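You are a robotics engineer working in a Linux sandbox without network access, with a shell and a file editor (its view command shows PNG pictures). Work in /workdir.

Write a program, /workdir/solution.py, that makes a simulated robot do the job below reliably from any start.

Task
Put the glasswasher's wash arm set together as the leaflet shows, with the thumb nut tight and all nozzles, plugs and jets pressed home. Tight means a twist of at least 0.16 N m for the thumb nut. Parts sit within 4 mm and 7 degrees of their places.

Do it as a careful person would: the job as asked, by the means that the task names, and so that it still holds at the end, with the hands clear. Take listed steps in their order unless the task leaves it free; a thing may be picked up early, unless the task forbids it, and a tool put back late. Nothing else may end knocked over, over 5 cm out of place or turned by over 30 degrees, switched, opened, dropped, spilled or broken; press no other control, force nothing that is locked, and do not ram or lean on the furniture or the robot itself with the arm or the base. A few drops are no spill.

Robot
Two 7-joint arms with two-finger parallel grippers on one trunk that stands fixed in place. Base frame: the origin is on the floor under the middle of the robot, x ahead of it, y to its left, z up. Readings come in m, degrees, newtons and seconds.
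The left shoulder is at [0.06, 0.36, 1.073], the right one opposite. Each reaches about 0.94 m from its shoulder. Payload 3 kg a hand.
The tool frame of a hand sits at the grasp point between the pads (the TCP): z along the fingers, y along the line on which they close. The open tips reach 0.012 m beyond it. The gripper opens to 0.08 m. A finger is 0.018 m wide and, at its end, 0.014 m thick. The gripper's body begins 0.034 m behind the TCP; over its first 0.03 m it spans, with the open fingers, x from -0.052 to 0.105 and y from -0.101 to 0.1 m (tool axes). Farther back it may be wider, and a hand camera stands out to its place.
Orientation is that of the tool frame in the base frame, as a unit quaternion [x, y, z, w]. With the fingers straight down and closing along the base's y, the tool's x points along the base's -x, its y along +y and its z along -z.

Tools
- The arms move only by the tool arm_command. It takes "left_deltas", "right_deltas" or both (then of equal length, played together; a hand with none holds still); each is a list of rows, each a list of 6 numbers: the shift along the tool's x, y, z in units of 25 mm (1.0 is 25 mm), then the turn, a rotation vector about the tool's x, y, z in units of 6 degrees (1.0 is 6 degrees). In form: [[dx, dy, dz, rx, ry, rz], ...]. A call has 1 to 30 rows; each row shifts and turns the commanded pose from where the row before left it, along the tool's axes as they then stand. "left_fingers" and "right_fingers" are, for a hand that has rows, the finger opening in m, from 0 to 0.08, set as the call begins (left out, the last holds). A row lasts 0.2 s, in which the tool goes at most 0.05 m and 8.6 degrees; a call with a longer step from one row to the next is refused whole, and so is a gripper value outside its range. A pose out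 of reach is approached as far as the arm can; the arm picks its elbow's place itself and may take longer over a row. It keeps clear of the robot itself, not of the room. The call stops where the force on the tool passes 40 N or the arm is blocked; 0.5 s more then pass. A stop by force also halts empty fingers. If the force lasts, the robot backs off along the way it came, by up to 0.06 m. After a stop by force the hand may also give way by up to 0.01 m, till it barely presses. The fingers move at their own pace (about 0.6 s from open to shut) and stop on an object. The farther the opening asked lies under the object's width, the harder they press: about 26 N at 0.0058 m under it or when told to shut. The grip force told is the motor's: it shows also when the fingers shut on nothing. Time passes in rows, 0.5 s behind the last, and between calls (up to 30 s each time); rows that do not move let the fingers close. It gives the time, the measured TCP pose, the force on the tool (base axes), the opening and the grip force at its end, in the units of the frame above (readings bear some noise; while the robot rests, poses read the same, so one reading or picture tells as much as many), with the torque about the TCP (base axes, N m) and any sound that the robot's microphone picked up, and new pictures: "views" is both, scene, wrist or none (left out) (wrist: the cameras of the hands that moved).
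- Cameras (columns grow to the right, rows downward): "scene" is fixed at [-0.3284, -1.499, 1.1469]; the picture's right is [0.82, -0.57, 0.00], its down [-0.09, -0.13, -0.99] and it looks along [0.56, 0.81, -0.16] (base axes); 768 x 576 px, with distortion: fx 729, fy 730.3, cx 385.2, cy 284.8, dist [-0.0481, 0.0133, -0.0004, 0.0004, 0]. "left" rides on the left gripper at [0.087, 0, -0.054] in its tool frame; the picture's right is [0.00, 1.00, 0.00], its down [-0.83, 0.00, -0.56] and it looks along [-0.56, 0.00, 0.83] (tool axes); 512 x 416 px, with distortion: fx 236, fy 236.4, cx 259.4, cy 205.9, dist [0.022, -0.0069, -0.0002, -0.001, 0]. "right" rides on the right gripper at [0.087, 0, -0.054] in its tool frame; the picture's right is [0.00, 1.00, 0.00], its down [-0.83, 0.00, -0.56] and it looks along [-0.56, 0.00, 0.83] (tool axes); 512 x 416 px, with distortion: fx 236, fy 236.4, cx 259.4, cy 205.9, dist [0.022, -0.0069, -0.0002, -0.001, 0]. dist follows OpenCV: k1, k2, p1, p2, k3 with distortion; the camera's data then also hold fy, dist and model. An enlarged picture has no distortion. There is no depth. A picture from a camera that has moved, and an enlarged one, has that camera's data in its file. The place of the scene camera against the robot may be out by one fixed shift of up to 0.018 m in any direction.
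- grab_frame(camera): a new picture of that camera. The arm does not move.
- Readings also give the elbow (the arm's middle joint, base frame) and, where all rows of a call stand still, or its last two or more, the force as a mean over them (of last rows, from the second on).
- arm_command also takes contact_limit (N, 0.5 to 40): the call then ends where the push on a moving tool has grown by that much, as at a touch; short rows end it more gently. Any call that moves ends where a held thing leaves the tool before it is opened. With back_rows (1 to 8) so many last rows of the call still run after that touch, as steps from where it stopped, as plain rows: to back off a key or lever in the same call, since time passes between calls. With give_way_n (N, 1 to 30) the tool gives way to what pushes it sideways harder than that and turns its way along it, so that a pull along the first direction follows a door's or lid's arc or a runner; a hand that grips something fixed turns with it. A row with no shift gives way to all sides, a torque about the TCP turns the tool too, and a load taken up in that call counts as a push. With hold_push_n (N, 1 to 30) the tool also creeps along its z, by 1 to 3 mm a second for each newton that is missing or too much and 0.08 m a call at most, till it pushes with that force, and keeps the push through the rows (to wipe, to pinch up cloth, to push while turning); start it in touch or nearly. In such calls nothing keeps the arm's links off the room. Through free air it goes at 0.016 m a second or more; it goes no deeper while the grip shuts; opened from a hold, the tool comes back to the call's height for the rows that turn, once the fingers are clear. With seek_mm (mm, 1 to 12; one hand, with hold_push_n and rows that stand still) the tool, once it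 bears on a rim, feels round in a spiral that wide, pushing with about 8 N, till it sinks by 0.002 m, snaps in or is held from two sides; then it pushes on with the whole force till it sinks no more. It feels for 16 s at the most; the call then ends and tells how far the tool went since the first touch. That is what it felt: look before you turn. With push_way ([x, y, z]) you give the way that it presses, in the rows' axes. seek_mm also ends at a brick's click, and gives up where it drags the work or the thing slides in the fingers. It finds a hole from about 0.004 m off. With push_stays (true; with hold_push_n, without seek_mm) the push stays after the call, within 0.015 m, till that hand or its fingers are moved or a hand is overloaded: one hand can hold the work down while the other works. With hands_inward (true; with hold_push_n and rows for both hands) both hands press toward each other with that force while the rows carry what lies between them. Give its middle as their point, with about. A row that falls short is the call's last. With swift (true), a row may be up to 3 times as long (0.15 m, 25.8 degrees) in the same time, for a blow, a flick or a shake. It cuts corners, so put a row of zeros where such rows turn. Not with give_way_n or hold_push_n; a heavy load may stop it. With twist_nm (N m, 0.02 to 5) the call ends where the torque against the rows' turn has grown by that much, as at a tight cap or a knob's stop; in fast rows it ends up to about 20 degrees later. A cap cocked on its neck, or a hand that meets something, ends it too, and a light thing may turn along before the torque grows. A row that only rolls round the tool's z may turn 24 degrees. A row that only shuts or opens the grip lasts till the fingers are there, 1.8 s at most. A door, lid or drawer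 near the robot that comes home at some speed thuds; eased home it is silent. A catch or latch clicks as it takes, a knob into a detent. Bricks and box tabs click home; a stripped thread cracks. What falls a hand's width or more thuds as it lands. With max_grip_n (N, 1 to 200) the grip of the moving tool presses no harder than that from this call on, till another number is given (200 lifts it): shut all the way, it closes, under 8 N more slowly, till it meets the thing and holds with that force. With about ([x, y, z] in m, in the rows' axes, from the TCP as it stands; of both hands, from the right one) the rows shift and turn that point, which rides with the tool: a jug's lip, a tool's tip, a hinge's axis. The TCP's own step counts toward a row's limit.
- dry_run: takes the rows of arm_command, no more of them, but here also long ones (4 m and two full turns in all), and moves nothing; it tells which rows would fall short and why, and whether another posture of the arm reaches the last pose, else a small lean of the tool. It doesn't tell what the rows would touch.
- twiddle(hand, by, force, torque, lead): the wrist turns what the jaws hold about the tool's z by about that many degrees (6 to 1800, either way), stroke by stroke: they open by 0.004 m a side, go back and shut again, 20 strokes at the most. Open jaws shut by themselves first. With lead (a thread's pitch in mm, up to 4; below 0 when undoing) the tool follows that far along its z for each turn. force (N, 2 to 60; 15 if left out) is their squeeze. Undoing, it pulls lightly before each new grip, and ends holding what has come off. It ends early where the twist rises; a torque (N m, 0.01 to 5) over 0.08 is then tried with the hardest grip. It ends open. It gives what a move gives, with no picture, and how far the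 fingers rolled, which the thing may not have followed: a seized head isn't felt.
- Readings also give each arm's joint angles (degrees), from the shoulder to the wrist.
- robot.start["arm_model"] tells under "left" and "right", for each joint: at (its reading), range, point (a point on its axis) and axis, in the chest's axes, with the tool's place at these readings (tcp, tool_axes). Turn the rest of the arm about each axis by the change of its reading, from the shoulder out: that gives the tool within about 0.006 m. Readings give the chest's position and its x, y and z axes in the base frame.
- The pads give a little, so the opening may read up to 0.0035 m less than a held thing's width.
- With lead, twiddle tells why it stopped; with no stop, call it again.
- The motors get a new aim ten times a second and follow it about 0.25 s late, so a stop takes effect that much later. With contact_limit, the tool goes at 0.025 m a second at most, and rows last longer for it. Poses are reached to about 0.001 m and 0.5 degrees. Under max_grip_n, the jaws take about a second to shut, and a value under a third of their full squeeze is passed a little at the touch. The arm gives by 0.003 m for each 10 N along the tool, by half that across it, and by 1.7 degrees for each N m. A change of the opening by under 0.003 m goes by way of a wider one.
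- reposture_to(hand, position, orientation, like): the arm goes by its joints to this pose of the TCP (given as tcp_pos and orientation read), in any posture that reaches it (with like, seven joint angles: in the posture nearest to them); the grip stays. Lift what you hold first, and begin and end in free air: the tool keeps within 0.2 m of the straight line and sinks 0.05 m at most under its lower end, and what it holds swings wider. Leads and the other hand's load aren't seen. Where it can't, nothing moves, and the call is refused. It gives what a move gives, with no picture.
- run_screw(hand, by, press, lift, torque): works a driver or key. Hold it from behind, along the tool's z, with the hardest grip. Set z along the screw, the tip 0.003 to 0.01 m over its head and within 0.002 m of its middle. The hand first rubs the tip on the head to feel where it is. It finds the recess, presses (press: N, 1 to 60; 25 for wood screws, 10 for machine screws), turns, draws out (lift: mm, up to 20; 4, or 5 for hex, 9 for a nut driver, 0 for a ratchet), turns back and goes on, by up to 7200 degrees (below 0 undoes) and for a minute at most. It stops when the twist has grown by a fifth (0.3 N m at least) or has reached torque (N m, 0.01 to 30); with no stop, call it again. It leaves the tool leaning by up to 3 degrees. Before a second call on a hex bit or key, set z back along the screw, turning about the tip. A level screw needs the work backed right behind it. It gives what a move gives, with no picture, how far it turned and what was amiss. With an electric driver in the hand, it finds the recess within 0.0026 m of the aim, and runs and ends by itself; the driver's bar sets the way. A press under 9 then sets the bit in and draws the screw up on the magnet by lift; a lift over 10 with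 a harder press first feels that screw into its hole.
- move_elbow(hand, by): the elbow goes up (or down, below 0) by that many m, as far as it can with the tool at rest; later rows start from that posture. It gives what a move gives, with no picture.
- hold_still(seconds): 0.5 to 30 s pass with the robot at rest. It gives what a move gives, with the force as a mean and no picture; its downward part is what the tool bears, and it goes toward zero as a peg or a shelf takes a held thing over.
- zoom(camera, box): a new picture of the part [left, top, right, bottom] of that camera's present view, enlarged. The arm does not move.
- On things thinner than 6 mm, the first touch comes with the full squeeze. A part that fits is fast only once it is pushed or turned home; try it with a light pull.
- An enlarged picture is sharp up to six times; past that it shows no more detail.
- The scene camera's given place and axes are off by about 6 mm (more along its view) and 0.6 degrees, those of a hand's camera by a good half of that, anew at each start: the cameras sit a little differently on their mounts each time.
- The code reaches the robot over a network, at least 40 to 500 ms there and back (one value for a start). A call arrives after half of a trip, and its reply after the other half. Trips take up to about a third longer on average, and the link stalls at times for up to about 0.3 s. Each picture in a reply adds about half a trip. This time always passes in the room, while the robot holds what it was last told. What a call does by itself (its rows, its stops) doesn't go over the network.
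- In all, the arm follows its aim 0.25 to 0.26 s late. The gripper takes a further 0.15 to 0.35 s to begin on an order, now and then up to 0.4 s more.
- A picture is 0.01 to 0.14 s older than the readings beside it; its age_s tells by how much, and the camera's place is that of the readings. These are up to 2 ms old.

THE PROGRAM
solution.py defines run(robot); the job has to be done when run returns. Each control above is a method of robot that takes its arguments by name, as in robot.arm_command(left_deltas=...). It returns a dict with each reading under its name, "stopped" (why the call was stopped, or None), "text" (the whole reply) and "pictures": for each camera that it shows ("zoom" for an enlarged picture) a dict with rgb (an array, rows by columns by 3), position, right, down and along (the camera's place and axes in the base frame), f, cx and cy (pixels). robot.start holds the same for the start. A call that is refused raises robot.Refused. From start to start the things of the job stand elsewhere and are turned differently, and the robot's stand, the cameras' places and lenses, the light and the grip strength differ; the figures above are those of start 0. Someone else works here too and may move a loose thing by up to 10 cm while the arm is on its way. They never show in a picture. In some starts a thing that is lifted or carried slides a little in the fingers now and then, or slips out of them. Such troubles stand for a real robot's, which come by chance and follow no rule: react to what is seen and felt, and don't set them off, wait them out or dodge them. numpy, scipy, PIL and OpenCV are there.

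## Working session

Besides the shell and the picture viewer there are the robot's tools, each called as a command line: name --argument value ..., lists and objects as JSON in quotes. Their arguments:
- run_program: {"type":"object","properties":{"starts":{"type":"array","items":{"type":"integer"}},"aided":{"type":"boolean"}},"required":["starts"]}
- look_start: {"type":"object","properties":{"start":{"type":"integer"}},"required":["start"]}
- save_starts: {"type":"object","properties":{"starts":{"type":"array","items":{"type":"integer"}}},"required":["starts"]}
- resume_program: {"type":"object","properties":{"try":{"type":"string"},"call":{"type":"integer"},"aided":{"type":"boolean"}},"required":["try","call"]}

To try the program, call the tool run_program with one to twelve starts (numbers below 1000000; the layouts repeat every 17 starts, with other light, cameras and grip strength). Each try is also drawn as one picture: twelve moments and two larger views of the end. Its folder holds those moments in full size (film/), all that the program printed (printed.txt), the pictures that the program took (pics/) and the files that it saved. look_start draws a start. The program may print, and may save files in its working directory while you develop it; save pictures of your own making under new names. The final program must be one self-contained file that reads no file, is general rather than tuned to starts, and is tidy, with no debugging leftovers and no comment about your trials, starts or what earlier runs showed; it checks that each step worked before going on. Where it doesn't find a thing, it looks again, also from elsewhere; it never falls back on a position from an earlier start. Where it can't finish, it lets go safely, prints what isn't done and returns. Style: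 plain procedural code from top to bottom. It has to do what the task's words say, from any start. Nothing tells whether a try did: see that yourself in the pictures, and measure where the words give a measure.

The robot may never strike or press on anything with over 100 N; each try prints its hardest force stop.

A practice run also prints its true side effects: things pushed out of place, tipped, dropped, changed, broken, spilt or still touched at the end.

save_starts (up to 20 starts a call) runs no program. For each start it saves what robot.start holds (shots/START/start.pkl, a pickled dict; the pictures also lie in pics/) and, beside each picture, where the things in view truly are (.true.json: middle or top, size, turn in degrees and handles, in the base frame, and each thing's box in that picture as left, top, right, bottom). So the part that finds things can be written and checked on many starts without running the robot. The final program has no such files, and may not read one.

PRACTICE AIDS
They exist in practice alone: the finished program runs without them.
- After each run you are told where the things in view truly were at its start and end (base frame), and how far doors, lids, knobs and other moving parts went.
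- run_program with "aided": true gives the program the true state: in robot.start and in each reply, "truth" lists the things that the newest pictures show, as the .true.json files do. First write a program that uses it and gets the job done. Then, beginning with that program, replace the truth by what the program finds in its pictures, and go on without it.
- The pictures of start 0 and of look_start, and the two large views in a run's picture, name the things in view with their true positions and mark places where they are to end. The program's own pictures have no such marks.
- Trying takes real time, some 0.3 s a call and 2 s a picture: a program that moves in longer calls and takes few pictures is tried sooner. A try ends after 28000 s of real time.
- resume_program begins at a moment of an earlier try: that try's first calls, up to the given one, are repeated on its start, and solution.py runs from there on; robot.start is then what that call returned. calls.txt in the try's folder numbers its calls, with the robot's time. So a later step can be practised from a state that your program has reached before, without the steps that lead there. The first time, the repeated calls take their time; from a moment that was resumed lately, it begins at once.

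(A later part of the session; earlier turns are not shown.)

```bash
cd /workdir; cat src/65_* src/80_*
```

```text
# ---------------------------------------------------------------- looking round the bench

def tray_in(view):
    """The pose of the green tray on this hand's side, going by its outline and its known size, or None."""
    green = cv2.morphologyEx(np.uint8(coloured(view, "tray")), cv2.MORPH_OPEN, np.ones((3, 3)))
    span = int(view["f"] / 22)
    count, labels, stats, middles = cv2.connectedComponentsWithStats(
        cv2.morphologyEx(green, cv2.MORPH_CLOSE, np.ones((span, span))))
    eye, guess = view["camera"][:3, 3], shoulder(view["hand"])[2] - 0.32
    ours = [label for label in range(1, count) if stats[label, 4] > (0.2 * view["f"]) ** 2
            and at_height(view, middles[label], guess)[1] * SIDE[view["hand"]] > 0.05]
    if not ours:
        return None
    points = at_height(view, np.argwhere(labels == max(ours, key=lambda label: stats[label, 4]))[:, ::-1], guess)
    middle, size, angle = cv2.minAreaRect(np.float32(points[:, :2] / MM))
    scale = 2 * TRAY_HALF.sum() / (sum(size) * MM)
    return pose(eye + (np.array([*middle, guess / MM]) * MM - eye) * scale - TRAY_RIM * UP, turn(UP, wrap(angle, 90)))


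def measure_tray(view):
    """The pose of the tray on this hand's side, closely."""
    seen = tray_in(view)
    return bench["trays"][view["hand"]] if seen is None else fit(TRAY, seen, [view], (6, 6, 8), (0, 0, 1))[0]


def follow_tray(view):
    """The pose of the tray on this hand's side, which someone may have moved since it was measured."""
    known, seen = bench["trays"][view["hand"]], tray_in(view)
    starts = [known] if seen is None else [known, pose([*seen[:2, 3], known[2, 3]], seen[:3, :3])]
    place, support = max((fit(TRAY, start, [view], (8, 8, 0), (0, 0, 2)) for start in starts), key=second)
    return place if support > 0.5 and distance(place, known) > 8 * MM else known


def look_down_on(hand, point):
    """Takes the hand's camera high above this point of the table."""
    rotation = hand_rotation(0, -10)
    eye = point + [-0.09, 0, 0.48]
    go(hand, pose(eye - rotation @ rig["mount"][hand][:3, 3], rotation))


def views_from_above(shift):
    """Each hand looks down on its tray, and then on the middle of the bench."""
    views = []
    for hand in sorted(HANDS, key=lambda hand: SIDE[hand] * tcp(hand)[1, 3]):
        look_down_on(hand, bench["trays"][hand][:3, 3] + shift)
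    for hand in HANDS:
        views.append(look_over(hand))
        look_down_on(hand, bench["station"][:3, 3] + shift + [-0.02, 0.05 * SIDE[hand], 0])
        views.append(look_over(hand))
        look_down_on(hand, bench["trays"][hand][:3, 3] + shift)
    return views


def others_near(thing):
    """The shapes and places of the things that may hide part of this one."""
    near = [other for other in standing(but=thing) if distance(other["place"], thing["place"]) < 0.16]
    return [(SHAPES[other["kind"]], other["place"]) for other in near]


def note_spin(arm, place):
    """Notes the turn of the two arms, which the saddle keeps together."""
    wash = mounted("wash arm")[0]
    put_at(wash, wash["place"] @ pose(rotation=turn(UP, wrap(bearing(place[:3, 0]) - bearing(arm["place"][:3, 0])))))


def follow_arm(arm, view, spin=12):
    """Finds a mounted arm, which may have turned by so many degrees. Notes the turn and returns its pose."""
    place, support = fit(SHAPES[arm["kind"]], arm["place"], [view], (4, 1, 0.5), (1, 2, spin),
                         arm["place"][:3, :3], others_near(arm))
    if support < 0.42:
        raise Trouble(f"the {arm['kind']} is not where it was")
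    note_spin(arm, place)
    return place


def empty_holes(kind):
    """The seats for this kind of peg that are still to be filled, as (arm, pose). Inner ones come first."""
    holes = []
    for arm, x, side in itertools.product(mounted(HOLES[kind][0]), HOLES[kind][1], (-1, 1)):
        seat = arm["place"] @ pose([side * x * MM, 0, section_of(arm["kind"])[1] - stem_of(kind)])
        if all(distance(seat, peg["place"]) > 0.01 for peg in mounted(kind)):
            holes.append((arm, seat))
    return holes


def shows(view, thing):
    """Whether a loose thing's middle lies in a view, and not behind the hub or what is on it."""
    screens = [other for other in standing() if other.get("on") or other["kind"] == "hub"]
    return sample(np.float32(~hidden(view, screens)), project(view, middle_of(thing))[None, None]).item() > 0.5


def still_there(thing, views):
    """Whether a loose thing may be taken to be where it was. Pegs in plain sight are rather looked for anew."""
    kind = thing["kind"]
    views = [view for view in nearest(views, middle_of(thing), 3) if shows(view, thing)]
    for view in views if kind not in PEGS else ():
        place, support = fit(SHAPES[kind], thing["place"], [view], (3, 3, 1), 1, blockers=others_near(thing))
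        if support * colour_match(kind, place, view) > 0.6:
            return True
    return not views


def recheck_hub(hub, views):
    """Notes where the hub is now, how its arms are turned and which pegs have come to stand in their holes."""
    sure, place = max(find_large("hub", views, []), key=first)
    if sure > 0.4 and distance(place, hub["place"]) > 5 * MM:
        put_at(hub, place)
    hub["measured"] = False
    near = nearest(views, hub["place"][:3, 3])
    for wash in mounted("wash arm"):
        starts = [wash["place"] @ pose(rotation=turn(UP, spin)) for spin in (0, 45, -45, 90)]
        fits = [fit(SHAPES["wash arm"], start, near, (2, 2, 1), (0, 0, 24), blockers=others_near(wash)) for start in starts]
        note_spin(wash, max(fits, key=second)[0])
    for kind in PEGS:
        for arm, seat in empty_holes(kind):
            if any(colour_match(kind, seat, view) == 1 for view in near):
                bench["things"].append({"kind": kind, "place": seat, "on": arm})


def recognise(views):
    """Brings up to date what is known of the hub and of all loose parts."""
    for hub in things_of("hub"):
        recheck_hub(hub, views)
    for thing in standing():
        if thing["kind"] != "hub" and not thing.get("on") and not still_there(thing, views):
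            forget(thing)
    for kind, count in COUNTS.items():
        for find in (find_small,) if kind in PEGS else (find_large, find_small) if kind == "nut" else (find_large,):
            missing = count - len(things_of(kind))
            found = sorted(find(kind, views, standing()), key=first, reverse=True) if missing > 0 else []
            bench["things"] += [{"kind": kind, "place": place} for sure, place in found[:missing]
                                if sure > (0.6 if kind in ARMS else 0.5)]


def missing_parts():
    return [kind for kind, count in COUNTS.items() if len(things_of(kind)) < count]


def survey():
    """Looks the bench over, from up to three sets of places until every part is accounted for."""
    for _ in range(3):
        bench["surveys"] += 1
        views = views_from_above(0.05 * level(137 * bench["surveys"]) * (bench["surveys"] > 1))
        if bench["things"]:
            note_trays({view["hand"]: follow_tray(view) for view in views[::2]})
        else:
            furnish({view["hand"]: measure_tray(view) for view in views[::2]})
        recognise(views)
        if not missing_parts():
            return


def free_spots(near):
    """Spots on the table and the trays, as (cost, point). Roomy ones near this point and far from the edge come first."""
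    xs, ys = np.meshgrid(np.arange(-0.15, 0.3, 0.025), np.arange(-0.55, 0.56, 0.025))
    spots = apply(bench["station"], np.column_stack([xs.ravel(), ys.ravel(), np.zeros(xs.size)]))
    spots[:, 2] = floor_at(spots)
    rooms = KDTree(obstacles()[:, :2]).query(spots[:, :2])[0]
    costs = 4 * np.clip(1 - rooms / 0.07, 0, 1) ** 2 + 2 * np.linalg.norm(spots - near, axis=1)
    costs += 1.5 * (~on_table(spots, 0.13) & (spots[:, 2] == bench["table"]))
    for hub in things_of("hub"):
        costs += 30 * np.clip(0.21 - np.linalg.norm(spots - hub["place"][:3, 3], axis=1), 0, 1)
    return sorted(zip(costs[rooms > 0.03], spots[rooms > 0.03]), key=first)


def feel_height(hand, tool, leeway):
    """Lowers the fingertips until they touch, and lifts them again. Returns how far above this pose that was."""
    move(hand, shifted(tool, -leeway * UP), pace=1 * MM, contact_limit=3)
    if force(hand)[2] < 1.5:
        move(hand, shifted(tool, -leeway * UP), pace=1 * MM, contact_limit=3)
    height = (tcp(hand) - tool)[2, 3]
    lift_hand(hand, 0.05)
    if height < 1.5 * MM - leeway:
        raise Trouble("the fingertips felt nothing where they should have")
    return height


def feel_table():
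    """Takes the table's height from a light touch of the fingertips."""
    hand, points = "left", obstacles()
    spots = free_spots(bench["trays"][hand][:3, 3] * [0.8, 1, 1])[:12]
    tools = [pose(spot + 12 * MM * UP, hand_rotation(yaw)) for _, spot in spots for yaw in (0, -45)]
    tool = min(tools, key=lambda tool: effort(hand, tool, 0.01, points))
    travel(hand, shifted(tool, 14 * MM * UP), 0.01)
    error = feel_height(hand, tool, 10 * MM) * UP
    furnish({side: shifted(tray, error) for side, tray in bench["trays"].items()})
    for thing in bench["things"]:
        thing["place"] = shifted(thing["place"], error)


def measure_hub():
    """Finds the hub's axis closely, from two opposite sides, so that the camera's errors cancel."""
    if not things_of("hub"):
        raise Trouble("the hub is not to be seen")
    hub = things_of("hub")[0]
    middle = hub["place"][:3, 3]
    hand = min(HANDS, key=lambda hand: np.linalg.norm(shoulder(hand) - middle) + bool(load_of(hand)))
    views = []
    for side in (-1, 1):
        yaw = bearing(middle - shoulder(hand)) - 20 * SIDE[hand] + 85 * side
        travel(hand, pose(middle + 0.17 * UP, hand_rotation(yaw)))
        views.append(look(hand, apply(hub["place"], [*circle(0.075, 0.012), SPINDLE_TOP * UP]), 6 * MM))
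    start = pose([*middle[:2], bench["table"]])
    place, support = fit(SHAPES["hub"], start, views, (6, 6, 0), 0, blockers=others_near(hub))
    if support < 0.38:
        raise Trouble("the hub is not where it was")
    put_at(hub, place)
    hub["measured"] = True


def get_ready():
    """Calibrates the hand cameras and finds the two trays."""
    trays = {}
    for hand in HANDS:
        for ahead, across in ((0.36, 0.27), (0.42, 0.36), (0.3, 0.2)):
            outlook = pose([ahead, across * SIDE[hand], shoulder(hand)[2] + 0.09], hand_rotation())
            move(hand, shifted(tcp(hand), max(outlook[2, 3] - tcp(hand)[2, 3], 0) * UP), outlook, rest=2, fingers=0.08)
            trays[hand] = tray_in(look_wide(hand)) if calibrate(hand) else None
            if trays[hand] is not None:
                break
        else:
            raise Trouble(f"the {hand} camera does not see its fingers and its tray")
    furnish(trays)
# ---------------------------------------------------------------- taking parts up and putting them down

def outline_points(kind, place):
    """The points of a part that a picture of it should take in. Of an arm, that is its middle."""
    return apply(place, corners_of(np.clip(bounds(kind), -0.065, 0.065)[None]))


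def held_place(hand):
    return tcp(hand) @ load_of(hand)["in hand"]


def hole_support(kind, place, views):
    return edge_support(dict(SHAPES[kind], lines=[]), place, views)


def examine_turned(thing, view):
    """The pose of a loose part other than an arm, and the support for it."""
    kind, expected, middle = thing["kind"], thing["place"], middle_of(thing)
    starts, patch, blockers = [expected], None, others_near(thing)
    if kind in PEGS or attitude(expected) != "upright":
        seen = patches(view, kind, [other for other in standing() if other.get("on")])
        patch = min(seen, key=lambda patch: np.linalg.norm(patch["point"] - middle), default=None)
        if patch is None or np.linalg.norm(patch["point"] - middle) > 0.03:
            lose(thing, view["hand"])
        poses = [place for _, place in resting_poses(kind, [patch])]
        starts += [place for place in poses if attitude(place) != "lying"]
        starts += [place for place in poses if attitude(place) == "lying"][:3]
    fits = []
    for start in starts:
        spread, swivel = (6 if start is expected else 3), 8 * (attitude(start) == "lying")
        place, support = fit(SHAPES[kind], start, [view], (spread, spread, 0), (0, 0, swivel), blockers=blockers)
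        likely = 0.08 * (start[:3, 2] @ expected[:3, 2]) + (agreement(patch, kind, place) if patch else 0)
        fits.append((support + likely, place, support))
    _, place, support = max(fits, key=first)
    leaning, better = fit(SHAPES[kind], place, [view], (2, 2, 3), (11, 11, 0), blockers=blockers)
    return (leaning, better) if better > support + 0.12 else (place, support)


def examine_arm(arm, views):
    """The pose of a loose arm and the support for it, which is nil if its holes are not where they then should be."""
    kind, expected, blockers = arm["kind"], arm["place"], others_near(arm)
    spreads = ((2, 1.5, 1), 1.5) if arm.get("inspected") else (6, (8, 2.5, 2.5))
    axes = turn(UP, bearing(expected[:3, 0]))
    place, support = fit(SHAPES[kind], expected, views, *spreads, axes, blockers)
    for roll in (-28, 28) if support < 0.85 and len(views) == 1 and not arm.get("inspected") else ():
        start = rested(kind, middle_of(arm), rolled(kind, expected, roll)[:3, :3])
        leaning, better = fit(SHAPES[kind], start, views, 6, (12, 2.5, 2.5), axes, blockers)
        if better > support + 0.08:
            place, support = leaning, better
    return place, support * (abs(roll_of(place)) > 55 or hole_support(kind, place, views) > 0.3)


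def examine(thing, views):
    """Finds how a loose thing really rests, from close views. Tells whether that is much as expected."""
    kind, expected = thing["kind"], thing["place"]
    place, support = examine_arm(thing, views) if kind in ARMS else examine_turned(thing, views[0])
    if support < (0.55 if kind in ARMS else 0.4) or (support < 0.7 and colour_match(kind, place, views[0]) < 0.8):
        if kind not in ARMS or thing.get("inspected"):
            lose(thing, views[0]["hand"])
        thing["doubtful"] = True
        return False
    was, thing["place"] = middle_of(thing), place
    if np.linalg.norm(middle_of(thing) - was) > 0.02:
        lose(thing, views[0]["hand"])
    return distance(place, expected) < 8 * MM and angle_between(place[:3, 2], expected[:3, 2]) < 15


def fit_side(arm, views):
    """How sure it is that views from the side show a rolled arm, and its pose. Only its upper face has blind holes."""
    kind, middle = arm["kind"], middle_of(arm)
    bar, holes = dict(SHAPES[kind], rims=[]), dict(SHAPES[kind], lines=[], rims=SHAPES[kind]["rims"][1:])
    flat = rolled(kind, arm["place"], -roll_of(arm["place"]))
    fits = []
    for roll, aside in itertools.product((90, 35, 0, -35), (0, -0.013, 0.013)):
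        start = rested(kind, middle + aside * flat[:3, 1], rolled(kind, flat, roll)[:3, :3])
        place, support = fit(bar, start, views, (7, 7, 3), (8, 2, 2), flat[:3, :3])
        for flip in (0, 180) if roll == 90 else (0,):
            placed, seen = fit(holes, rolled(kind, place, flip), views, (16, 0.7, 0.7), 0, flat[:3, :3])
            fits.append((support + (seen - 0.45) * (seen > 0), placed))
    return max(fits, key=first)


def inspect_side(arm):
    """Looks across an arm that may lie on its side, to see which way its holes face."""
    kind, middle, points = arm["kind"], middle_of(arm), obstacles()
    views = []
    for side in (-90, 90):
        tools = [pose(middle + 0.09 * UP, hand_rotation(bearing(arm["place"][:3, 0]) + side + skew, pitch))
                 for pitch in (0, 15, -15) for skew in (0, -20, 20)]
        cost, tool, hand = min(((*easiest(hand, tools, 0.08, points), hand) for hand in HANDS), key=first)
        if np.isfinite(cost):
            travel(hand, tool, 0.08)
            views.append(look(hand, apply(arm["place"], [[-0.11, 0, 0], [0.11, 0, 0]])))
    if not views:
        raise Trouble(f"the {kind} is out of reach")
    sure, arm["place"] = fit_side(arm, views)
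    arm["inspected"] = True
    if sure < 0.8:
        lose(arm, views[0]["hand"])


def descend(hand, tool):
    """Lowers the open fingers round a thing."""
    ease_down(hand, tool, (30, 24))
    for pace, limit in ((6, 5), (2, 4)):
        move(hand, tool, pace=pace * MM, rest=1, contact_limit=limit)
        if tcp(hand)[2, 3] < tool[2, 3] + 3.5 * MM:
            return
    fail_at(hand, tool, "the fingers met something on their way down")


def clamped(thing, tool):
    """Where the flat pads bring a thing as they shut: midway between them, with its axis along them."""
    across, middle = tool[:3, 1], middle_of(thing)
    axis = thing["place"][:3, 0 if thing["kind"] in ARMS else 2]
    squared = turn_between(axis, axis - across * (axis @ across) * (abs(axis @ across) < 0.6))
    return pose(middle + across * ((tool[:3, 3] - middle) @ across), squared) @ shifted(thing["place"], -middle)


def take(hand, thing, tool):
    """Looks at a thing from above the planned grip, and takes it up if it rests as expected."""
    kind, was = thing["kind"], thing["place"]
    travel(hand, shifted(tool, HOVER * UP), span(thing, tool) + SPARE_OPENING)
    views = [look(hand, outline_points(kind, was), 0.018)]
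    if not examine(thing, views):
        return
    planned = shifted(tool, (thing["place"] - was)[:3, 3])
    options = [option for _, tools in grasps(thing, False) for option in tools]
    tool = min(options, key=lambda option: np.linalg.norm((option - planned)[:3] * [1, 1, 1, 20]))
    if np.isinf(grip_effort(hand, tool, thing, obstacles(but=thing))) and thing.get("looks", 0) < 3:
        thing["looks"] = thing.get("looks", 0) + 1
        return
    descend(hand, tool)
    if kind in ARMS:
        examine(thing, views + [look(hand, outline_points(kind, thing["place"]))])
    grip = set_fingers(hand, 0)
    view = look(hand, outline_points(kind, thing["place"]), 6 * MM)
    spreads = ((0.7, 1, 0.7), (10, 0.7, 1.5)) if kind in ARMS else ((1.5, 0.8, 0.4), 2)
    axes = turn(UP, bearing(view["tool"][:3, 1]) - 90)
    place, support = fit(SHAPES[kind], clamped(thing, view["tool"]), [view], *spreads, axes, others_near(thing))
    widest = span(thing, tool) + (5 if kind in ARMS else 1.5) * MM
    if not 0.7 * min(span(thing, tool), width_of(kind)) < grip < widest:
        let_go(hand)
        thing.update(doubtful=True, inspected=False)
        fail_at(hand, tool, f"the fingers did not get hold of the {kind}")
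    thing.update({"held": hand, "grip": grip, "in hand": inverse(view["tool"]) @ place, "support": support})
    thing["askew"] = thing.get("askew") or (kind in ARMS and abs(grip - width_of(kind)) > 1.8 * MM)
    lift_hand(hand, 0.035 if place[2, 3] < bench["table"] + 0.03 else 0.07)
    check_hold(hand)


def drag(thing):
    """Draws a part out of a spot that is too tight for a grip, with the shut fingertips resting on it."""
    kind, points, top = thing["kind"], obstacles(but=thing), top_of(thing)
    ways = [0.025 * level(yaw) for yaw in YAWS]
    way = max(ways, key=lambda way: sum(gap(bounds(kind)[None], shifted(thing["place"], share * way), points)
                                        for share in (0.25, 0.5, 1)))
    tools = [pinch(top - 0.2 * way, hand_rotation(yaw), top[2]) for yaw in YAWS]
    cost, tool, hand = min(((*easiest(hand, tools, 0.0, points), hand) for hand in HANDS), key=first)
    if not np.isfinite(cost):
        raise Trouble(f"the {kind} cannot be gripped where it is")
    travel(hand, shifted(tool, HOVER * UP), 0.0)
    if examine(thing, [look(hand, outline_points(kind, thing["place"]), 0.018)]):
        tool = shifted(tool, top_of(thing) - top)
        ease_down(hand, tool, (14, 6))
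        move(hand, shifted(tool, -3 * MM * UP), pace=1 * MM, contact_limit=2.5)
        pressed = shifted(rig["aim"][hand], -0.8 * MM * UP)
        move(hand, pressed, shifted(pressed, way), pace=2.5 * MM, rest=1)
        lift_hand(hand, HOVER)
        thing["place"] = shifted(thing["place"], 0.7 * way)


def look_with_load(hand, points, margin=8 * MM):
    """A view of the hand's load and these points. Notes it if the load has slid in the fingers."""
    check_hold(hand)
    thing = load_of(hand)
    view = look(hand, np.vstack([outline_points(thing["kind"], held_place(hand)), points]), margin)
    shape, start = view["in front"].pop()
    axes, blockers = view["tool"][:3, :3], others_near({"place": start})
    place, support = fit(shape, start, [view], 0.4, (0.3, 0.7, 0.3), axes, blockers)
    if support < max(thing["support"] - 0.1, 0.6):
        slid, better = fit(shape, start, [view], (6, 0.5, 8), (3, 20, 1), axes, blockers)
        if better > max(support + 0.1, 0.45) and colour_match(thing["kind"], slid, view) > 0.8:
            place, support, thing["support"] = slid, better, better
    thing.update({"in hand": inverse(view["tool"]) @ place, "support": max(support, thing["support"])})
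    view["in front"].append((shape, place))
    return view


def let_go(hand, lift=0.06, wider=SPARE_OPENING):
    """Opens the fingers a little and lifts the hand. Fingers that still pinch or catch something open further."""
    if load_of(hand):
        load_of(hand)["held"] = None
    clear = shifted(rig["aim"][hand], lift * UP)
    for _ in range(3):
        move(hand, rig["aim"][hand], rest=1, fingers=opening(hand) + wider)
        if squeeze(hand) < 3 and not move(hand, clear, pace=5 * MM, rest=1, contact_limit=6):
            return
    raise Trouble(f"the {hand} hand does not come free")


def ease_over(hand):
    """Lets an arm that stands tilted on its edge sink onto its back between the loosened fingers."""
    away = -unit(held_place(hand)[:3, 2] * [1, 1, 0])
    set_fingers(hand, opening(hand) + 6 * MM)
    move(hand, shifted(rig["aim"][hand], 8 * MM * away + 1 * MM * UP), pace=1 * MM, rest=1, contact_limit=6)
    move(hand, shifted(rig["aim"][hand], 10 * MM * away + 8 * MM * UP), pace=2 * MM, fingers=0.03, contact_limit=6)


def put_down(hand):
    """Puts the hand's load on a free spot, turned as near as may be to the way it is wanted."""
    check_hold(hand)
    thing = load_of(hand)
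    tool, place = best_resting_place(hand, thing)
    travel(hand, shifted(tool, 0.04 * UP))
    move(hand, shifted(tool, 8 * MM * UP), pace=8 * MM, contact_limit=6)
    move(hand, shifted(tool, -2 * MM * UP), pace=1 * MM, rest=1, contact_limit=2.5)
    if laying_lean(thing)[1]:
        ease_over(hand)
    thing.update(place=place, moves=thing.get("moves", 0) + 1, looks=0, askew=False, doubtful=False, inspected=False)
    let_go(hand)


def withdraw():
    """Lifts the hands clear and puts down what they hold. A load that is held fast is left where it is."""
    for hand in HANDS:
        thing = load_of(hand)
        low = tcp(hand)[2, 3] < bench["table"] + 0.15
        if low and "force" in str(lift_hand(hand, 0.05, contact_limit=12)) and thing:
            let_go(hand)
            forget(thing)
    for hand in filter(load_of, HANDS):
        put_down(hand)


def track_arm(hand, arm, point):
    """Looks at a mounted arm round this point, notes how far it has turned and returns its pose."""
    view = look_with_load(hand, [point], 0.04) if load_of(hand) else look(hand, [point], 0.045)
    return follow_arm(arm, view)


def spin_arms(degrees):
    """Turns the mounted arms on the spindle, with one of them loose between the open fingers."""
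    wash, points = mounted("wash arm")[0], obstacles()
    home = wash["place"]
    shares = np.linspace(0, 1, int(abs(degrees) / 5) + 2)
    spins = [home @ pose(rotation=turn(UP, share * degrees)) @ inverse(home) for share in shares]
    best = (np.inf, None, None, None)
    free_hands = [hand for hand in HANDS if not load_of(hand)]
    for arm, hand in itertools.product([wash, *mounted("rinse arm")], free_hands):
        radius, tips = (0.113, 0.005) if arm is wash else (0.083, 0.004)
        for end, facing, pitch in itertools.product((0, 180), (0, 180), (0, 15, -15)):
            tools = [spin @ arm["place"] @ pinch(radius * level(end), hand_rotation(facing, pitch), tips) for spin in spins]
            cost = abs(pitch) / 15 + max(strain(hand, tool) for tool in tools)
            cost += effort(hand, tools[0], width_of(arm["kind"]) + SPARE_OPENING, points, best[0] - cost)
            best = min(best, (cost, hand, arm, tools), key=first)
    cost, hand, arm, tools = best
    if not np.isfinite(cost):
        raise Trouble("the arms cannot be turned")
    travel(hand, shifted(tools[0], 0.05 * UP), width_of(arm["kind"]) + SPARE_OPENING)
    track_arm(hand, arm, tools[0][:3, 3])
    tools = [wash["place"] @ inverse(home) @ tool for tool in tools]
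    descend(hand, tools[0])
    set_fingers(hand, width_of(arm["kind"]) + 3 * MM)
    stopped = move(hand, *tools[1:], rest=3)
    let_go(hand)
    if stopped:
        fail_at(hand, tools[0], "the hand was stopped while turning the arms")
    put_at(wash, wash["place"] @ pose(rotation=turn(UP, degrees)))
    track_arm(hand, arm, tools[-1][:3, 3])
```

```bash
cd /workdir; cat src/60_* src/70_*
```

```text
# ---------------------------------------------------------------- telling things by their colour and outline

HUES = {"nozzle": (195, 250), "plug": (-20, 18), "jet": (26, 116), "tray": (116, 170)}
GRID = 2 * MM
# A part on its side lies level or, if it is short enough, also dips onto its foot by so many degrees.
DIPS = {"plug": (0, 25), "nut": (0, 20)}


def hsv(view):
    if "hsv" not in view:
        view["hsv"] = cv2.cvtColor(smooth(view) * rig["white"][view["hand"]] / 255, cv2.COLOR_RGB2HSV)
    return np.moveaxis(view["hsv"], -1, 0)


def coloured(view, kind):
    """Which pixels have the colour of this kind of thing."""
    hue, saturation, value = hsv(view)
    if kind in HUES:
        low, high = HUES[kind]
        return (np.abs(wrap(hue - (low + high) / 2)) < (high - low) / 2) & (saturation > 0.28) & (value > 0.06)
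    if kind in ("nut", "strainer"):
        span = int(0.09 * view["f"] / (view["camera"][2, 3] - bench["table"]))
        return (saturation < 0.25) & (value < 0.75 * cv2.blur(value, (span, span)))
    return saturation < 0.2


def cover(view, bodies):
    """The pixels that these convex bodies, each given by its points, cover in a view."""
    mask = np.zeros(view["rgb"].shape[:2], np.uint8)
    for body in bodies:
        corners = cv2.convexHull(np.round(project(view, body) * 16).astype(np.int32))
        cv2.fillConvexPoly(mask, corners, 1, shift=4)
    return mask > 0


def bodies_of(shape, place):
    rings = [circle(*ring, 2 * MM) for ring in shape["profile"]]
    bodies = [corners_of(box[None]) for box in shape["boxes"]] + [np.vstack(pair) for pair in zip(rings, rings[1:])]
    return [apply(place, body) for body in bodies]


def grown(mask, pixels):
    return cv2.dilate(mask.astype(np.uint8), np.ones((2 * pixels + 1, 2 * pixels + 1))) > 0


def middle_pixel(mask):
    return np.argwhere(mask).mean(axis=0)[::-1]


def hidden(view, things):
    """The pixels that show the fingers, their load, the leaflet or one of these things, but for the hub's foot."""
    bodies = [bench["leaflet"]]
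    for shape, place in view["in front"]:
        bodies += bodies_of(shape, place)
    for thing in things:
        bodies += bodies_of(SHAPES[thing["kind"]], thing["place"])[3 * (thing["kind"] == "hub"):]
    return grown(cover(view, bodies), 4) | (view["rgb"].max(axis=-1) == 0)


def rested(kind, middle, rotation):
    """The pose of a thing, turned like this, that rests on the floor under this middle."""
    position = middle - rotation @ bounds(kind).mean(axis=0)
    position[2] = floor_at(middle) - (skin(kind) @ rotation[2]).min()
    return pose(position, rotation)


def attitude(place):
    return "upright" if place[2, 2] > 0.75 else "upside down" if place[2, 2] < -0.75 else "lying"


def on_table(points, margin=0.0):
    local = apply(inverse(bench["station"]), points)
    return (local[..., 0] > margin - 0.22) & (local[..., 0] < 0.42 - margin) & (np.abs(local[..., 1]) < 0.62 - margin)


def patches(view, kind, known):
    """The patches of a view that have the colour and about the size of this kind of small part."""
    free = ~hidden(view, known)
    mask = cv2.morphologyEx(cv2.medianBlur(np.uint8(coloured(view, kind) & free), 3), cv2.MORPH_CLOSE, np.ones((3, 3)))
    count, labels, stats, middles = cv2.connectedComponentsWithStats(mask)
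    low, high = bounds(kind)
    found = []
    for label in range(1, count):
        point = at_height(view, middles[label], bench["table"] + 0.014)
        scale = view["f"] / apply(inverse(view["camera"]), point)[2]
        if on_table(point) and 0.3 < stats[label, 4] / ((high - low)[0] * scale) ** 2 < 5:
            corner = np.maximum(middles[label] - 0.03 * scale, 0).astype(int)
            window = tuple(slice(start, start + int(0.06 * scale)) for start in corner[::-1])
            own = binary_fill_holes(labels[window] == label)
            if own.any():
                found.append({"point": point, "mask": own, "free": free[window], "rgb": own, "f": view["f"],
                              "camera": view["camera"], "middle": view["middle"] - corner})
    return found


def drawn_on(patch, kind, place):
    return cover(patch, bodies_of(SHAPES[kind], place)) & patch["free"]


def agreement(patch, kind, place):
    """How well (0 to 1) a part at this place would make the patch."""
    drawn = drawn_on(patch, kind, place)
    return (drawn & patch["mask"]).sum() / (drawn | patch["mask"]).sum()


def lay_onto(kind, rotation, patch):
    """Where a part that rests turned like this must be to make the patch, and how well the outlines then agree."""
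    place = rested(kind, patch["point"], rotation)
    for _ in range(2):
        drawn = drawn_on(patch, kind, place)
        if drawn.any():
            here, there = at_height(patch, [middle_pixel(drawn), middle_pixel(patch["mask"])], patch["point"][2])
            place = rested(kind, apply(place, bounds(kind).mean(axis=0)) + there - here, rotation)
    return place, agreement(patch, kind, place)


def resting_poses(kind, seen):
    """The ways a small part may rest, with how well each explains these patches of it. The best comes first."""
    rotations = [np.eye(3), turn([1, 0, 0], 180)]
    rotations += [turn(UP, yaw) @ turn([0, 1, 0], 90 - dip) for yaw in range(0, 360, 12) for dip in DIPS.get(kind, [0])]
    poses = []
    for rotation in rotations:
        places, agreements = zip(*[lay_onto(kind, rotation, patch) for patch in seen])
        poses.append((np.mean(agreements) + 0.04 * (rotation[2, 2] > 0.9), places[0]))
    return sorted(poses, key=first, reverse=True)


def find_small(kind, views, known):
    """Nozzles, plugs, jets or the nut, as a list of (how sure, pose)."""
    found = [patch for view in views for patch in patches(view, kind, known)]
    found.sort(key=lambda patch: np.linalg.norm(patch["point"] - patch["camera"][:3, 3]))
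    results = []
    while found:
        same = [np.linalg.norm(patch["point"] - found[0]["point"]) < 0.015 for patch in found]
        results.append(resting_poses(kind, list(itertools.compress(found, same))[:3])[0])
        found = list(itertools.compress(found, np.logical_not(same)))
    return results


def edges_from_above(views, height, known):
    """A grid over the bench at this height, with the views' edges on it and the share of green."""
    xs, ys = np.meshgrid(np.arange(-0.24, 0.44, GRID), np.arange(-0.7, 0.7, GRID))
    grid = np.dstack([xs, ys, np.full(xs.shape, height)]) + bench["station"][:3, 3]
    total, weights = 0, 1e-4
    for view in views:
        pixels = project(view, grid)
        free = sample(np.float32(~hidden(view, known)), pixels) > 0.99
        weight = free * np.exp(-((grid - view["camera"][:3, 3])[..., :2] ** 2).sum(axis=-1, keepdims=True) / 0.22 ** 2)
        layers = [edge_field(sample(smooth(view), pixels)), sample(np.float32(coloured(view, "tray")), pixels)]
        total, weights = total + weight * np.dstack(layers), weights + weight
    return grid, cv2.GaussianBlur(np.float32(total / weights), (0, 0), 1.2)


def likely_spots(kind, roll, views, known, count):
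    """Where the edges of a part's upper face best match the edges seen from above, as a list of poses."""
    points, ways = (vectors @ turn([1, 0, 0], roll).T for vectors in outline(SHAPES[kind], 5 * UP, 1 * MM))
    points -= [0, points[:, 1].mean(), min(points[:, 2].min(), 0)]
    top = {"hub": 12 * MM, "wash arm": 16 * MM, "nut": 25.8 * MM}.get(kind, points[:, 2].max())
    grid, layers = edges_from_above(views, top + (6 if kind in ARMS else 2) * MM, known)
    on_top = (np.abs(points[:, 2] - top) < 1.5 * MM) & (np.abs(ways[:, 2]) < 0.1)
    points, ways = points[on_top], ways[on_top]
    reach = int(np.linalg.norm(points[:, :2], axis=1).max() / GRID) + 2
    layers = cv2.copyMakeBorder(layers, reach, reach, reach, reach, cv2.BORDER_CONSTANT)
    best, yaws = np.full(grid.shape[:2], -1.0), np.zeros(grid.shape[:2])
    for yaw in range(0, 180, 2) if kind in ARMS else [0]:
        kernel = np.zeros((2 * reach + 1, 2 * reach + 1, 3), np.float32)
        wx, wy, _ = (ways @ turn(UP, yaw).T).T
        for share, values in ((1, [wy * wy - wx * wx, -2 * wx * wy, 0 * wx]), (0.75, [0 * wx, 0 * wx, 0 * wx - 0.15])):
            columns, rows, _ = np.round(points * share @ turn(UP, yaw).T / GRID).astype(int).T + reach
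            np.add.at(kernel, (rows, columns), np.transpose(values) / len(points))
        score = cv2.matchTemplate(layers, kernel, cv2.TM_CCORR)
        yaws[score > best] = yaw
        best = np.maximum(best, score)
    best[~on_table(grid, 0.014)] = -1
    spots = []
    for _ in range(count):
        at = np.unravel_index(best.argmax(), best.shape)
        spots.append(rested(kind, grid[at], turn(UP, yaws[at]) @ turn([1, 0, 0], roll)))
        best[np.linalg.norm(grid - grid[at], axis=-1) < 0.02 + reach * GRID / 3] = -1
    return spots


def nearest(views, point, count=2):
    return sorted(views, key=lambda view: np.linalg.norm(view["camera"][:3, 3] - point))[:count]


def colour_match(kind, place, view):
    """How well (0 to 1) a part's outline, put at this place, is filled with its colour. Of a peg, its head counts."""
    drawn = cover(view, bodies_of(SHAPES[kind], place)[3 * (kind in PEGS):])
    enough = 0.8 if kind in (*ARMS, "hub") else 0.45
    return min(coloured(view, kind)[drawn].mean() / enough, 1) if drawn.any() else 0.0


def rolled(kind, place, degrees):
    middle = pose([0, 0, section_of(kind)[1] / 2])
    return place @ middle @ pose(rotation=turn([1, 0, 0], degrees)) @ inverse(middle)


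def edge_support(shape, place, views):
    """The share of a shape's edges, put at this place, that the views show."""
    return refine(shape, place, views, np.full(6, 1e-6), np.eye(3), (), place)[1]


def fit_arm(kind, spot, rolls, views):
    """How sure it is that an arm lies near this spot, rolled by about one of these angles, and its pose."""
    axes = turn(UP, bearing(spot[:3, 0]))
    best = (None, -1)
    for roll in rolls:
        start = rolled(kind, shifted(spot, 4 * MM * UP), roll)
        best = max(best, fit(SHAPES[kind], start, views, (8, 6, 8), (18, 3, 2), axes), key=second)
        if best[1] > 0.87:
            break
    lines = SHAPES[kind]["lines"]
    ends = dict(SHAPES[kind], rims=[], lines=lines[np.abs(lines[:, :, 0].mean(axis=1)) > 0.1])
    return best[1] * min(edge_support(ends, best[0], views) / 0.5, 1), best[0]


def find_large(kind, views, known):
    """The hub, the arms, the strainer, the rings or the nut, as a list of (how sure, pose)."""
    results = []
    for roll in (0, 90) if kind == "rinse arm" else (0,):
        for spot in likely_spots(kind, roll, views, known, 2 * COUNTS[kind] + 1):
            near = nearest(views, spot[:3, 3])
            if kind in ARMS:
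                sure, place = fit_arm(kind, spot, (0,) if roll else (0, 35, -35), near)
            else:
                spot[2, 3] = bench["table"] if kind == "hub" else spot[2, 3]
                sure, place = max((fit(SHAPES[kind], spot, [view], (5, 5, 0), 0)[::-1] for view in near), key=first)
            results.append((sure * colour_match(kind, place, near[0]), place))
            if sum(sure > 0.78 for sure, _ in results) == COUNTS[kind]:
                return results
    return results


# ---------------------------------------------------------------- choosing how to take and to fit a part

# How high (mm) the fingertips stay above the underside of a part that stands upright.
TIPS = {"strainer": 12, "ring": 1.8, "wash arm": 4, "rinse arm": 3, "nut": 15, "nozzle": 13, "plug": 13, "jet": 12}
# The parts that may be let go above their seat, with a cost for each metre that they then have to fall.
DROP_COSTS = {"strainer": 250, "ring": 30}
YAWS = range(0, 360, 15)
FLIP = pose(rotation=turn([1, 0, 0], 180))
NUT_START_TURN = 225
SPARE_OPENING = 9 * MM
HOVER = 0.055
TIPPING_ROLL = 29


def roll_of(place):
    """How far an arm is rolled about its length."""
    return np.degrees(np.arctan2(place[2, 1], place[2, 2]))


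def on_its_side(thing):
    return thing["kind"] in ARMS and abs(roll_of(thing["place"])) > 55


def span(thing, tool):
    """How wide a thing is between the fingers of a hand at this pose."""
    return np.ptp(apply(inverse(tool) @ thing["place"], skin(thing["kind"]))[:, 1])


def pinch(over, rotation, tips):
    """The tool pose with the middle of the pads over this point and the fingertips' lowest corner at this height."""
    middle = tips + 9 * MM * (abs(rotation[2, 0]) + abs(rotation[2, 2]))
    return pose(np.array([over[0], over[1], middle]) - 3 * MM * rotation[:, 2], rotation)


def flat_arm_grasps(arm):
    """Ways to grip an arm beside its bore, so that the bore is in sight of the camera."""
    ways = []
    for yaw, pitch, aside, rise in itertools.product((0, 180), (0, -12, 10), (0.03, 0.042), (0, 3 * MM)):
        tool = arm["place"] @ pinch(aside * level(yaw), hand_rotation(yaw, pitch), TIPS[arm["kind"]] * MM + rise)
        ways.append((abs(pitch) / 15 + 30 * (aside - 0.03) + 100 * rise, [tool]))
    return ways


def rolled_arm_grasps(arm):
    """Ways to grip an arm that leans on something or lies on its side. The hand may lean along with it."""
    axis, roll = arm["place"][:3, 0], roll_of(arm["place"])
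    leans, depths = ((0,), (-3,)) if on_its_side(arm) else ((15, 8, 0), (4, 2, -0.5, -3))
    ways = []
    for lean, depth, aside, yaw in itertools.product(leans, depths, (0, -0.03, 0.03, -0.06, 0.06), (0, 180)):
        frame = pose(middle_of(arm) + aside * axis, turn(axis, lean * np.sign(roll)))
        tool = frame @ pinch(0 * UP, hand_rotation(bearing(axis) + yaw), -depth * MM)
        raised = off_floor(tool, span(arm, tool) + SPARE_OPENING)
        ways.append((10 * abs(aside) + (depths[0] - depth + distance(raised, tool) / MM) ** 2 / 8, [raised]))
    return ways


def upright_grasps(thing, pitches, yaws):
    """Ways to grip a part that stands. A lifted gaze costs more, as the camera then sees the part edge-on."""
    tips = TIPS[thing["kind"]] * MM
    return [((pitch / 22) ** 2 + max(pitch, 0) / 8 + 400 * rise,
             [thing["place"] @ pinch(0 * UP, hand_rotation(yaw, pitch), tips + rise) for yaw in yaws])
            for rise in (0, 3 * MM) for pitch in pitches]


def upside_down_grasps(thing):
    """Ways to grip a part that stands on its head. Leaning ones allow it to be laid on its side."""
    crown = thing["place"] @ pose(bounds(thing["kind"])[1, 2] * UP) @ FLIP
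    return [(100 * tips + 6 * (pitch == 0), [crown @ pinch(0 * UP, hand_rotation(yaw, pitch), tips) for yaw in YAWS])
            for pitch in (-45, 28, 0) for tips in (2 * MM, 5 * MM)]


def leaning_grasps(peg):
    """Ways to grip a lying peg's head with the hand leaning so far that the peg can be turned upright."""
    head = apply(peg["place"], UP * (stem_of(peg["kind"]) + 11 * MM))
    return [(cost, [pinch(head, hand_rotation(bearing(peg["place"][:3, 2]) + yaw, pitch), floor_at(head) + 1.2 * MM)])
            for cost, yaw, pitch in ((0, 0, -45), (0.5, 180, 27))]


def lying_grasps(thing):
    """Ways to get a lying part out of a tight spot: across it, askew or end to end, and off its middle or higher up."""
    kind, axis, middle = thing["kind"], thing["place"][:3, 2], middle_of(thing)
    floor, highest = floor_at(middle), width_of(kind) / 2 - 1.5 * MM
    shifts = ((0, 0), (0, -3.5), (0, 3.5), (-4, 0), (4, 0))
    ways = []
    for skew, pitch, shift, tips in itertools.product((0, 90, -25, 25), (0, -20, 15), shifts, (1.2 * MM, highest)):
        cost = np.hypot(*shift) / 4 + (skew != 0) + 12 * (tips / width_of(kind)) ** 3
        for yaw in bearing(axis) + skew + np.array([0, 180]):
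            over = middle + 4 * MM * axis * (skew != 90) + turn(UP, yaw)[:, :2] @ shift * MM
            ways.append((cost, [pinch(over, hand_rotation(yaw, pitch), floor + tips)]))
    return sorted(ways, key=first)


def grasps(thing, direct):
    """Ways to grip a thing, as (cost, tool poses that hold it alike). From a direct one it can be fitted at once."""
    kind, rest = thing["kind"], attitude(thing["place"])
    if kind in ARMS and abs(roll_of(thing["place"])) < 20:
        return flat_arm_grasps(thing)
    if kind in ARMS:
        return [] if direct else rolled_arm_grasps(thing)
    if rest == "lying":
        return (leaning_grasps(thing) if kind in PEGS else []) + ([] if direct else lying_grasps(thing))
    if rest == "upside down" and kind in (*PEGS, "nut"):
        return [] if direct else upside_down_grasps(thing)
    pitches = [0] if direct and kind == "nut" else [0, 12, -12, 24, -24, -36, -47]
    if direct:
        return upright_grasps(thing, pitches, YAWS)
    return upright_grasps(thing, pitches + [6, -6, 18, -18, -30], range(0, 360, 5))


def open_seats(kind, any_hole):
    """Where the next part of this kind may go, as (cost, what it goes on, pose). Inner holes are filled first."""
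    if kind in PEGS:
        holes = [(distance(seat, arm["place"]), arm, seat) for arm, seat in empty_holes(kind)]
        return [(0, arm, seat) for radius, arm, seat in holes if any_hole or radius < holes[0][0] + 0.01]
    hub = things_of("hub")[0]
    height = [z for name, z in STACK if name == kind][len(mounted(kind))]
    seat = shifted(hub["place"], height * MM * UP)
    if kind == "wash arm":
        return [(spread_cost(seat, yaw), hub, pose(seat[:3, 3], turn(UP, yaw))) for yaw in range(0, 180, 15)]
    if kind == "rinse arm":
        wash = mounted("wash arm")[0]
        return [(0, wash, pose(seat[:3, 3], wash["place"][:3, :3] @ turn(UP, 90)))]
    return [(0, hub, seat)]


def spread_cost(seat, yaw):
    """A cost for having the wash arm at this bearing: its ends should be alike in reach and not hang over loose parts."""
    place = pose(seat[:3, 3], turn(UP, yaw))
    reach = abs(level(yaw) @ unit((seat[:3, 3] - shoulder("right")) * [1, 1, 0]))
    covered = 0
    for thing in bench["things"]:
        if thing["kind"] in (*PEGS, "ring", "nut") and not thing.get("on"):
            x, y = np.abs(apply(inverse(place), thing["place"][:3, 3])[:2])
            covered += min(np.hypot(max(x - 0.146, 0), y), np.hypot(x, max(y - 0.122, 0))) < 0.055
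    return 4 * reach ** 2 + 0.4 * covered + crowding(gap(bounds("wash arm")[None], place, bench["leaflet"]), 0.02)


def release_lift(thing, seat):
    """How far above its seat a part must be let go, lest the spindle meet the palm."""
    spindle = skin("spindle") + [*seat[:2, 3], bench["table"]]
    tool, lift = seat @ inverse(thing["in hand"]), 0.0
    while thing["kind"] in DROP_COSTS and gap(HAND_BODY, shifted(tool, lift * UP), spindle) < 3.5 * MM:
        lift += 2 * MM
    return lift


def out_of_sight(hand, tool, point, points):
    """Whether any of the points stand between the camera of a hand at this pose and the surroundings of one point."""
    toward = camera_at(hand, tool)[:3, 3] - point
    sight = np.array([[(-4 * MM, -4 * MM, 0.014), (4 * MM, 4 * MM, np.linalg.norm(toward))]])
    return gap(sight, pose(point, turn_between(UP, toward)), points[points[:, 2] > point[2] + 6 * MM]) < 1 * MM


def view_cost(hand, tool, seat, arm, points):
    """A cost for the view of a hole: it is best along the arm, and nothing should stand in the way."""
    blocked = out_of_sight(hand, shifted(tool, 0.012 * UP), seat[:3, 3] + 0.011 * UP, points)
    return 1.5 * (tool[:3, 1] @ arm["place"][:3, 0]) ** 2 + 5 * blocked


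def grip_effort(hand, tool, thing, points, bound=np.inf):
    """The effort of gripping a thing. Nothing else may come between the pads, and it should be in sight from above."""
    width = span(thing, tool) + SPARE_OPENING
    cost = effort(hand, tool, width, points, bound)
    if cost >= bound or gap(np.array([[(-9.5 * MM, -width / 2, 0), (9.5 * MM, width / 2, 0.012)]]), tool, points) < 0:
        return np.inf
    return cost + 5 * out_of_sight(hand, shifted(tool, HOVER * UP), top_of(thing), points)


def fit_to_mount(thing):
    """Whether a part is held square enough to be brought to its seat."""
    kind, axes = thing["kind"], thing["in hand"][:3, :3]
    if thing.get("askew") or (kind in ARMS and abs(axes[1, 2]) > np.sin(np.radians(5))):
        return False
    return angle_between(axes[:, 2], -UP) < (4 if kind == "nut" else 68 if kind in PEGS else 50)


def best_seat(hand, thing, points, bound=np.inf):
    """The easiest seat for a part held like this, as (cost, what it goes on, the part's pose there)."""
    kind, grip = thing["kind"], inverse(thing["in hand"])
    sideways = angle_between(thing["in hand"][:3, 2], -UP) > 40
    options = []
    for cost, base, seat in open_seats(kind, sideways) if fit_to_mount(thing) else ():
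        lift = 0.013 if kind == "nut" else 3.5 * MM if sideways and kind in PEGS else release_lift(thing, seat)
        if kind in DROP_COSTS:
            cost += DROP_COSTS[kind] * lift
            points = points[np.linalg.norm(points[:, :2] - seat[:2, 3], axis=1) > 8 * MM]
        for spin in (0, 180) if kind in ARMS else YAWS:
            place = seat @ pose(rotation=turn(UP, spin))
            tool = shifted(place @ grip, lift * UP)
            turned = strain(hand, tool @ pose(rotation=turn(UP, NUT_START_TURN))) / 4 if kind == "nut" else 0
            if kind != "nut" or 85 < twist(hand, tool) < 135:
                options.append((cost + turned + strain(hand, tool), cost + turned, base, place, tool))
    best = (np.inf, None, None)
    for least, cost, base, place, tool in sorted(options, key=first):
        if least >= min(best[0], bound):
            break
        cost += effort(hand, tool, width_of(kind) + 6 * MM, points, min(best[0], bound) - cost)
        if kind in PEGS and cost < best[0]:
            cost += view_cost(hand, tool, place, base, points)
        best = min(best, (cost, base, place), key=first)
    return best


def easiest_grip(hand, tools, thing, points, bound):
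    """The tool pose that grips a thing with the least effort, as (effort, pose)."""
    best = (np.inf, None)
    for least, tool in sorted(((strain(hand, tool), tool) for tool in tools), key=first):
        if least < min(best[0], bound):
            best = min(best, (grip_effort(hand, tool, thing, points, min(best[0], bound)), tool), key=first)
    return best


def best_grasp(thing, direct):
    """The easiest grip of a loose thing, as (cost, hand, tool pose). A direct one also reckons with fitting it."""
    points = obstacles(but=thing)
    best = (np.inf, None, None)
    for (cost, tools), hand in itertools.product(grasps(thing, direct), HANDS):
        if cost < best[0]:
            more, tool = easiest_grip(hand, tools, thing, points, best[0] - cost)
            cost += more
            if direct and cost < best[0]:
                held = {**thing, "in hand": inverse(tool) @ thing["place"]}
                cost += best_seat(hand, held, points, best[0] - cost)[0]
            best = min(best, (cost, hand, tool), key=first)
    return best


def best_spin(planner):
    """The planner's best result, and by how many degrees the mounted arms should be turned first to get it."""
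    best, chosen = planner(), 0
    best_cost = best[0]
    for wash in mounted("wash arm"):
        home = wash["place"]
        for spin in (25, -25, 50, -50, 80, -80):
            bother = 3 + abs(spin) / 80
            put_at(wash, home @ pose(rotation=turn(UP, spin)))
            if best_cost > bother + 2 and gap(bounds("wash arm")[None], wash["place"], bench["leaflet"]) > 8 * MM:
                plan = planner()
                if plan[0] + bother < best_cost:
                    best, best_cost, chosen = plan, plan[0] + bother, spin
        put_at(wash, home)
    return best, chosen


def lies_on_table(kind, place):
    return on_table(apply(place, corners_of(bounds(kind)[None])), 0.025).all()


def laying_lean(thing):
    """The hand's pitch and roll for putting its load down, and what will point up (tool frame) once that rests.

    An arm that is held on its side is set down so far rolled that it can be eased over onto its back.
    """
    axes = thing["in hand"][:3, :3]
    if thing["kind"] in ARMS:
        roll = -TIPPING_ROLL * np.sign(axes[1, 2]) * (abs(axes[1, 2]) > 0.82)
        return -wrap(np.degrees(np.arctan2(axes[2, 0], axes[0, 0])), 180), roll, axes[:, 2]
    upright = np.degrees(np.arctan2(-axes[0, 2], -axes[2, 2])) if abs(axes[1, 2]) < 0.7 else 0
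    pitch = upright if -52 < upright < 34 or thing["kind"] in DROP_COSTS else upright - 90 * np.sign(upright)
    pitch = np.clip(pitch, -47, 30)
    upward = hand_rotation(0, pitch)[2]
    along = upward @ axes[:, 2]
    return pitch, 0, np.sign(along) * axes[:, 2] if abs(along) > 0.7 else upward - along * axes[:, 2]


def retake_cost(thing, points, bound):
    """A cost for taking up again a part that rests like this."""
    return min((cost + easiest_grip(hand, tools, thing, points, bound)[0]
                for cost, tools in grasps(thing, True) for hand in HANDS), default=0)


def best_resting_place(hand, thing):
    """Where to put a part down so that it can be taken up again to be fitted, as (tool pose, the part's pose)."""
    kind, points, width = thing["kind"], obstacles(), opening(hand) + SPARE_OPENING
    pitch, roll, upward = laying_lean(thing)
    best = (np.inf, None, None)
    for spot_cost, spot in free_spots(tcp(hand)[:3, 3])[:150]:
        if spot_cost + 1.5 > best[0]:
            break
        for yaw in range(0, 360, 30):
            rotation = hand_rotation(yaw, pitch, roll)
            held = rotation @ thing["in hand"][:3, :3]
            tool = off_floor(rested(kind, spot, held) @ inverse(thing["in hand"]), width)
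            cost = spot_cost + effort(hand, tool, width, points, best[0] - spot_cost, thing)
            middle = spot + 0.012 * np.sign(roll) * unit(rotation[:, 1] * [1, 1, 0])
            place = rested(kind, middle, turn_between(rotation @ upward, UP) @ held)
            cost += crowding(gap(bounds(kind)[None], place, points), 0.015)
            if cost < best[0] and lies_on_table(kind, place):
                cost += retake_cost({"kind": kind, "place": place}, points, best[0] - cost)
                best = min(best, (cost, tool, place), key=first)
    if best[1] is None:
        raise Trouble(f"there is no room to put the {kind} down")
    return best[1:]
```

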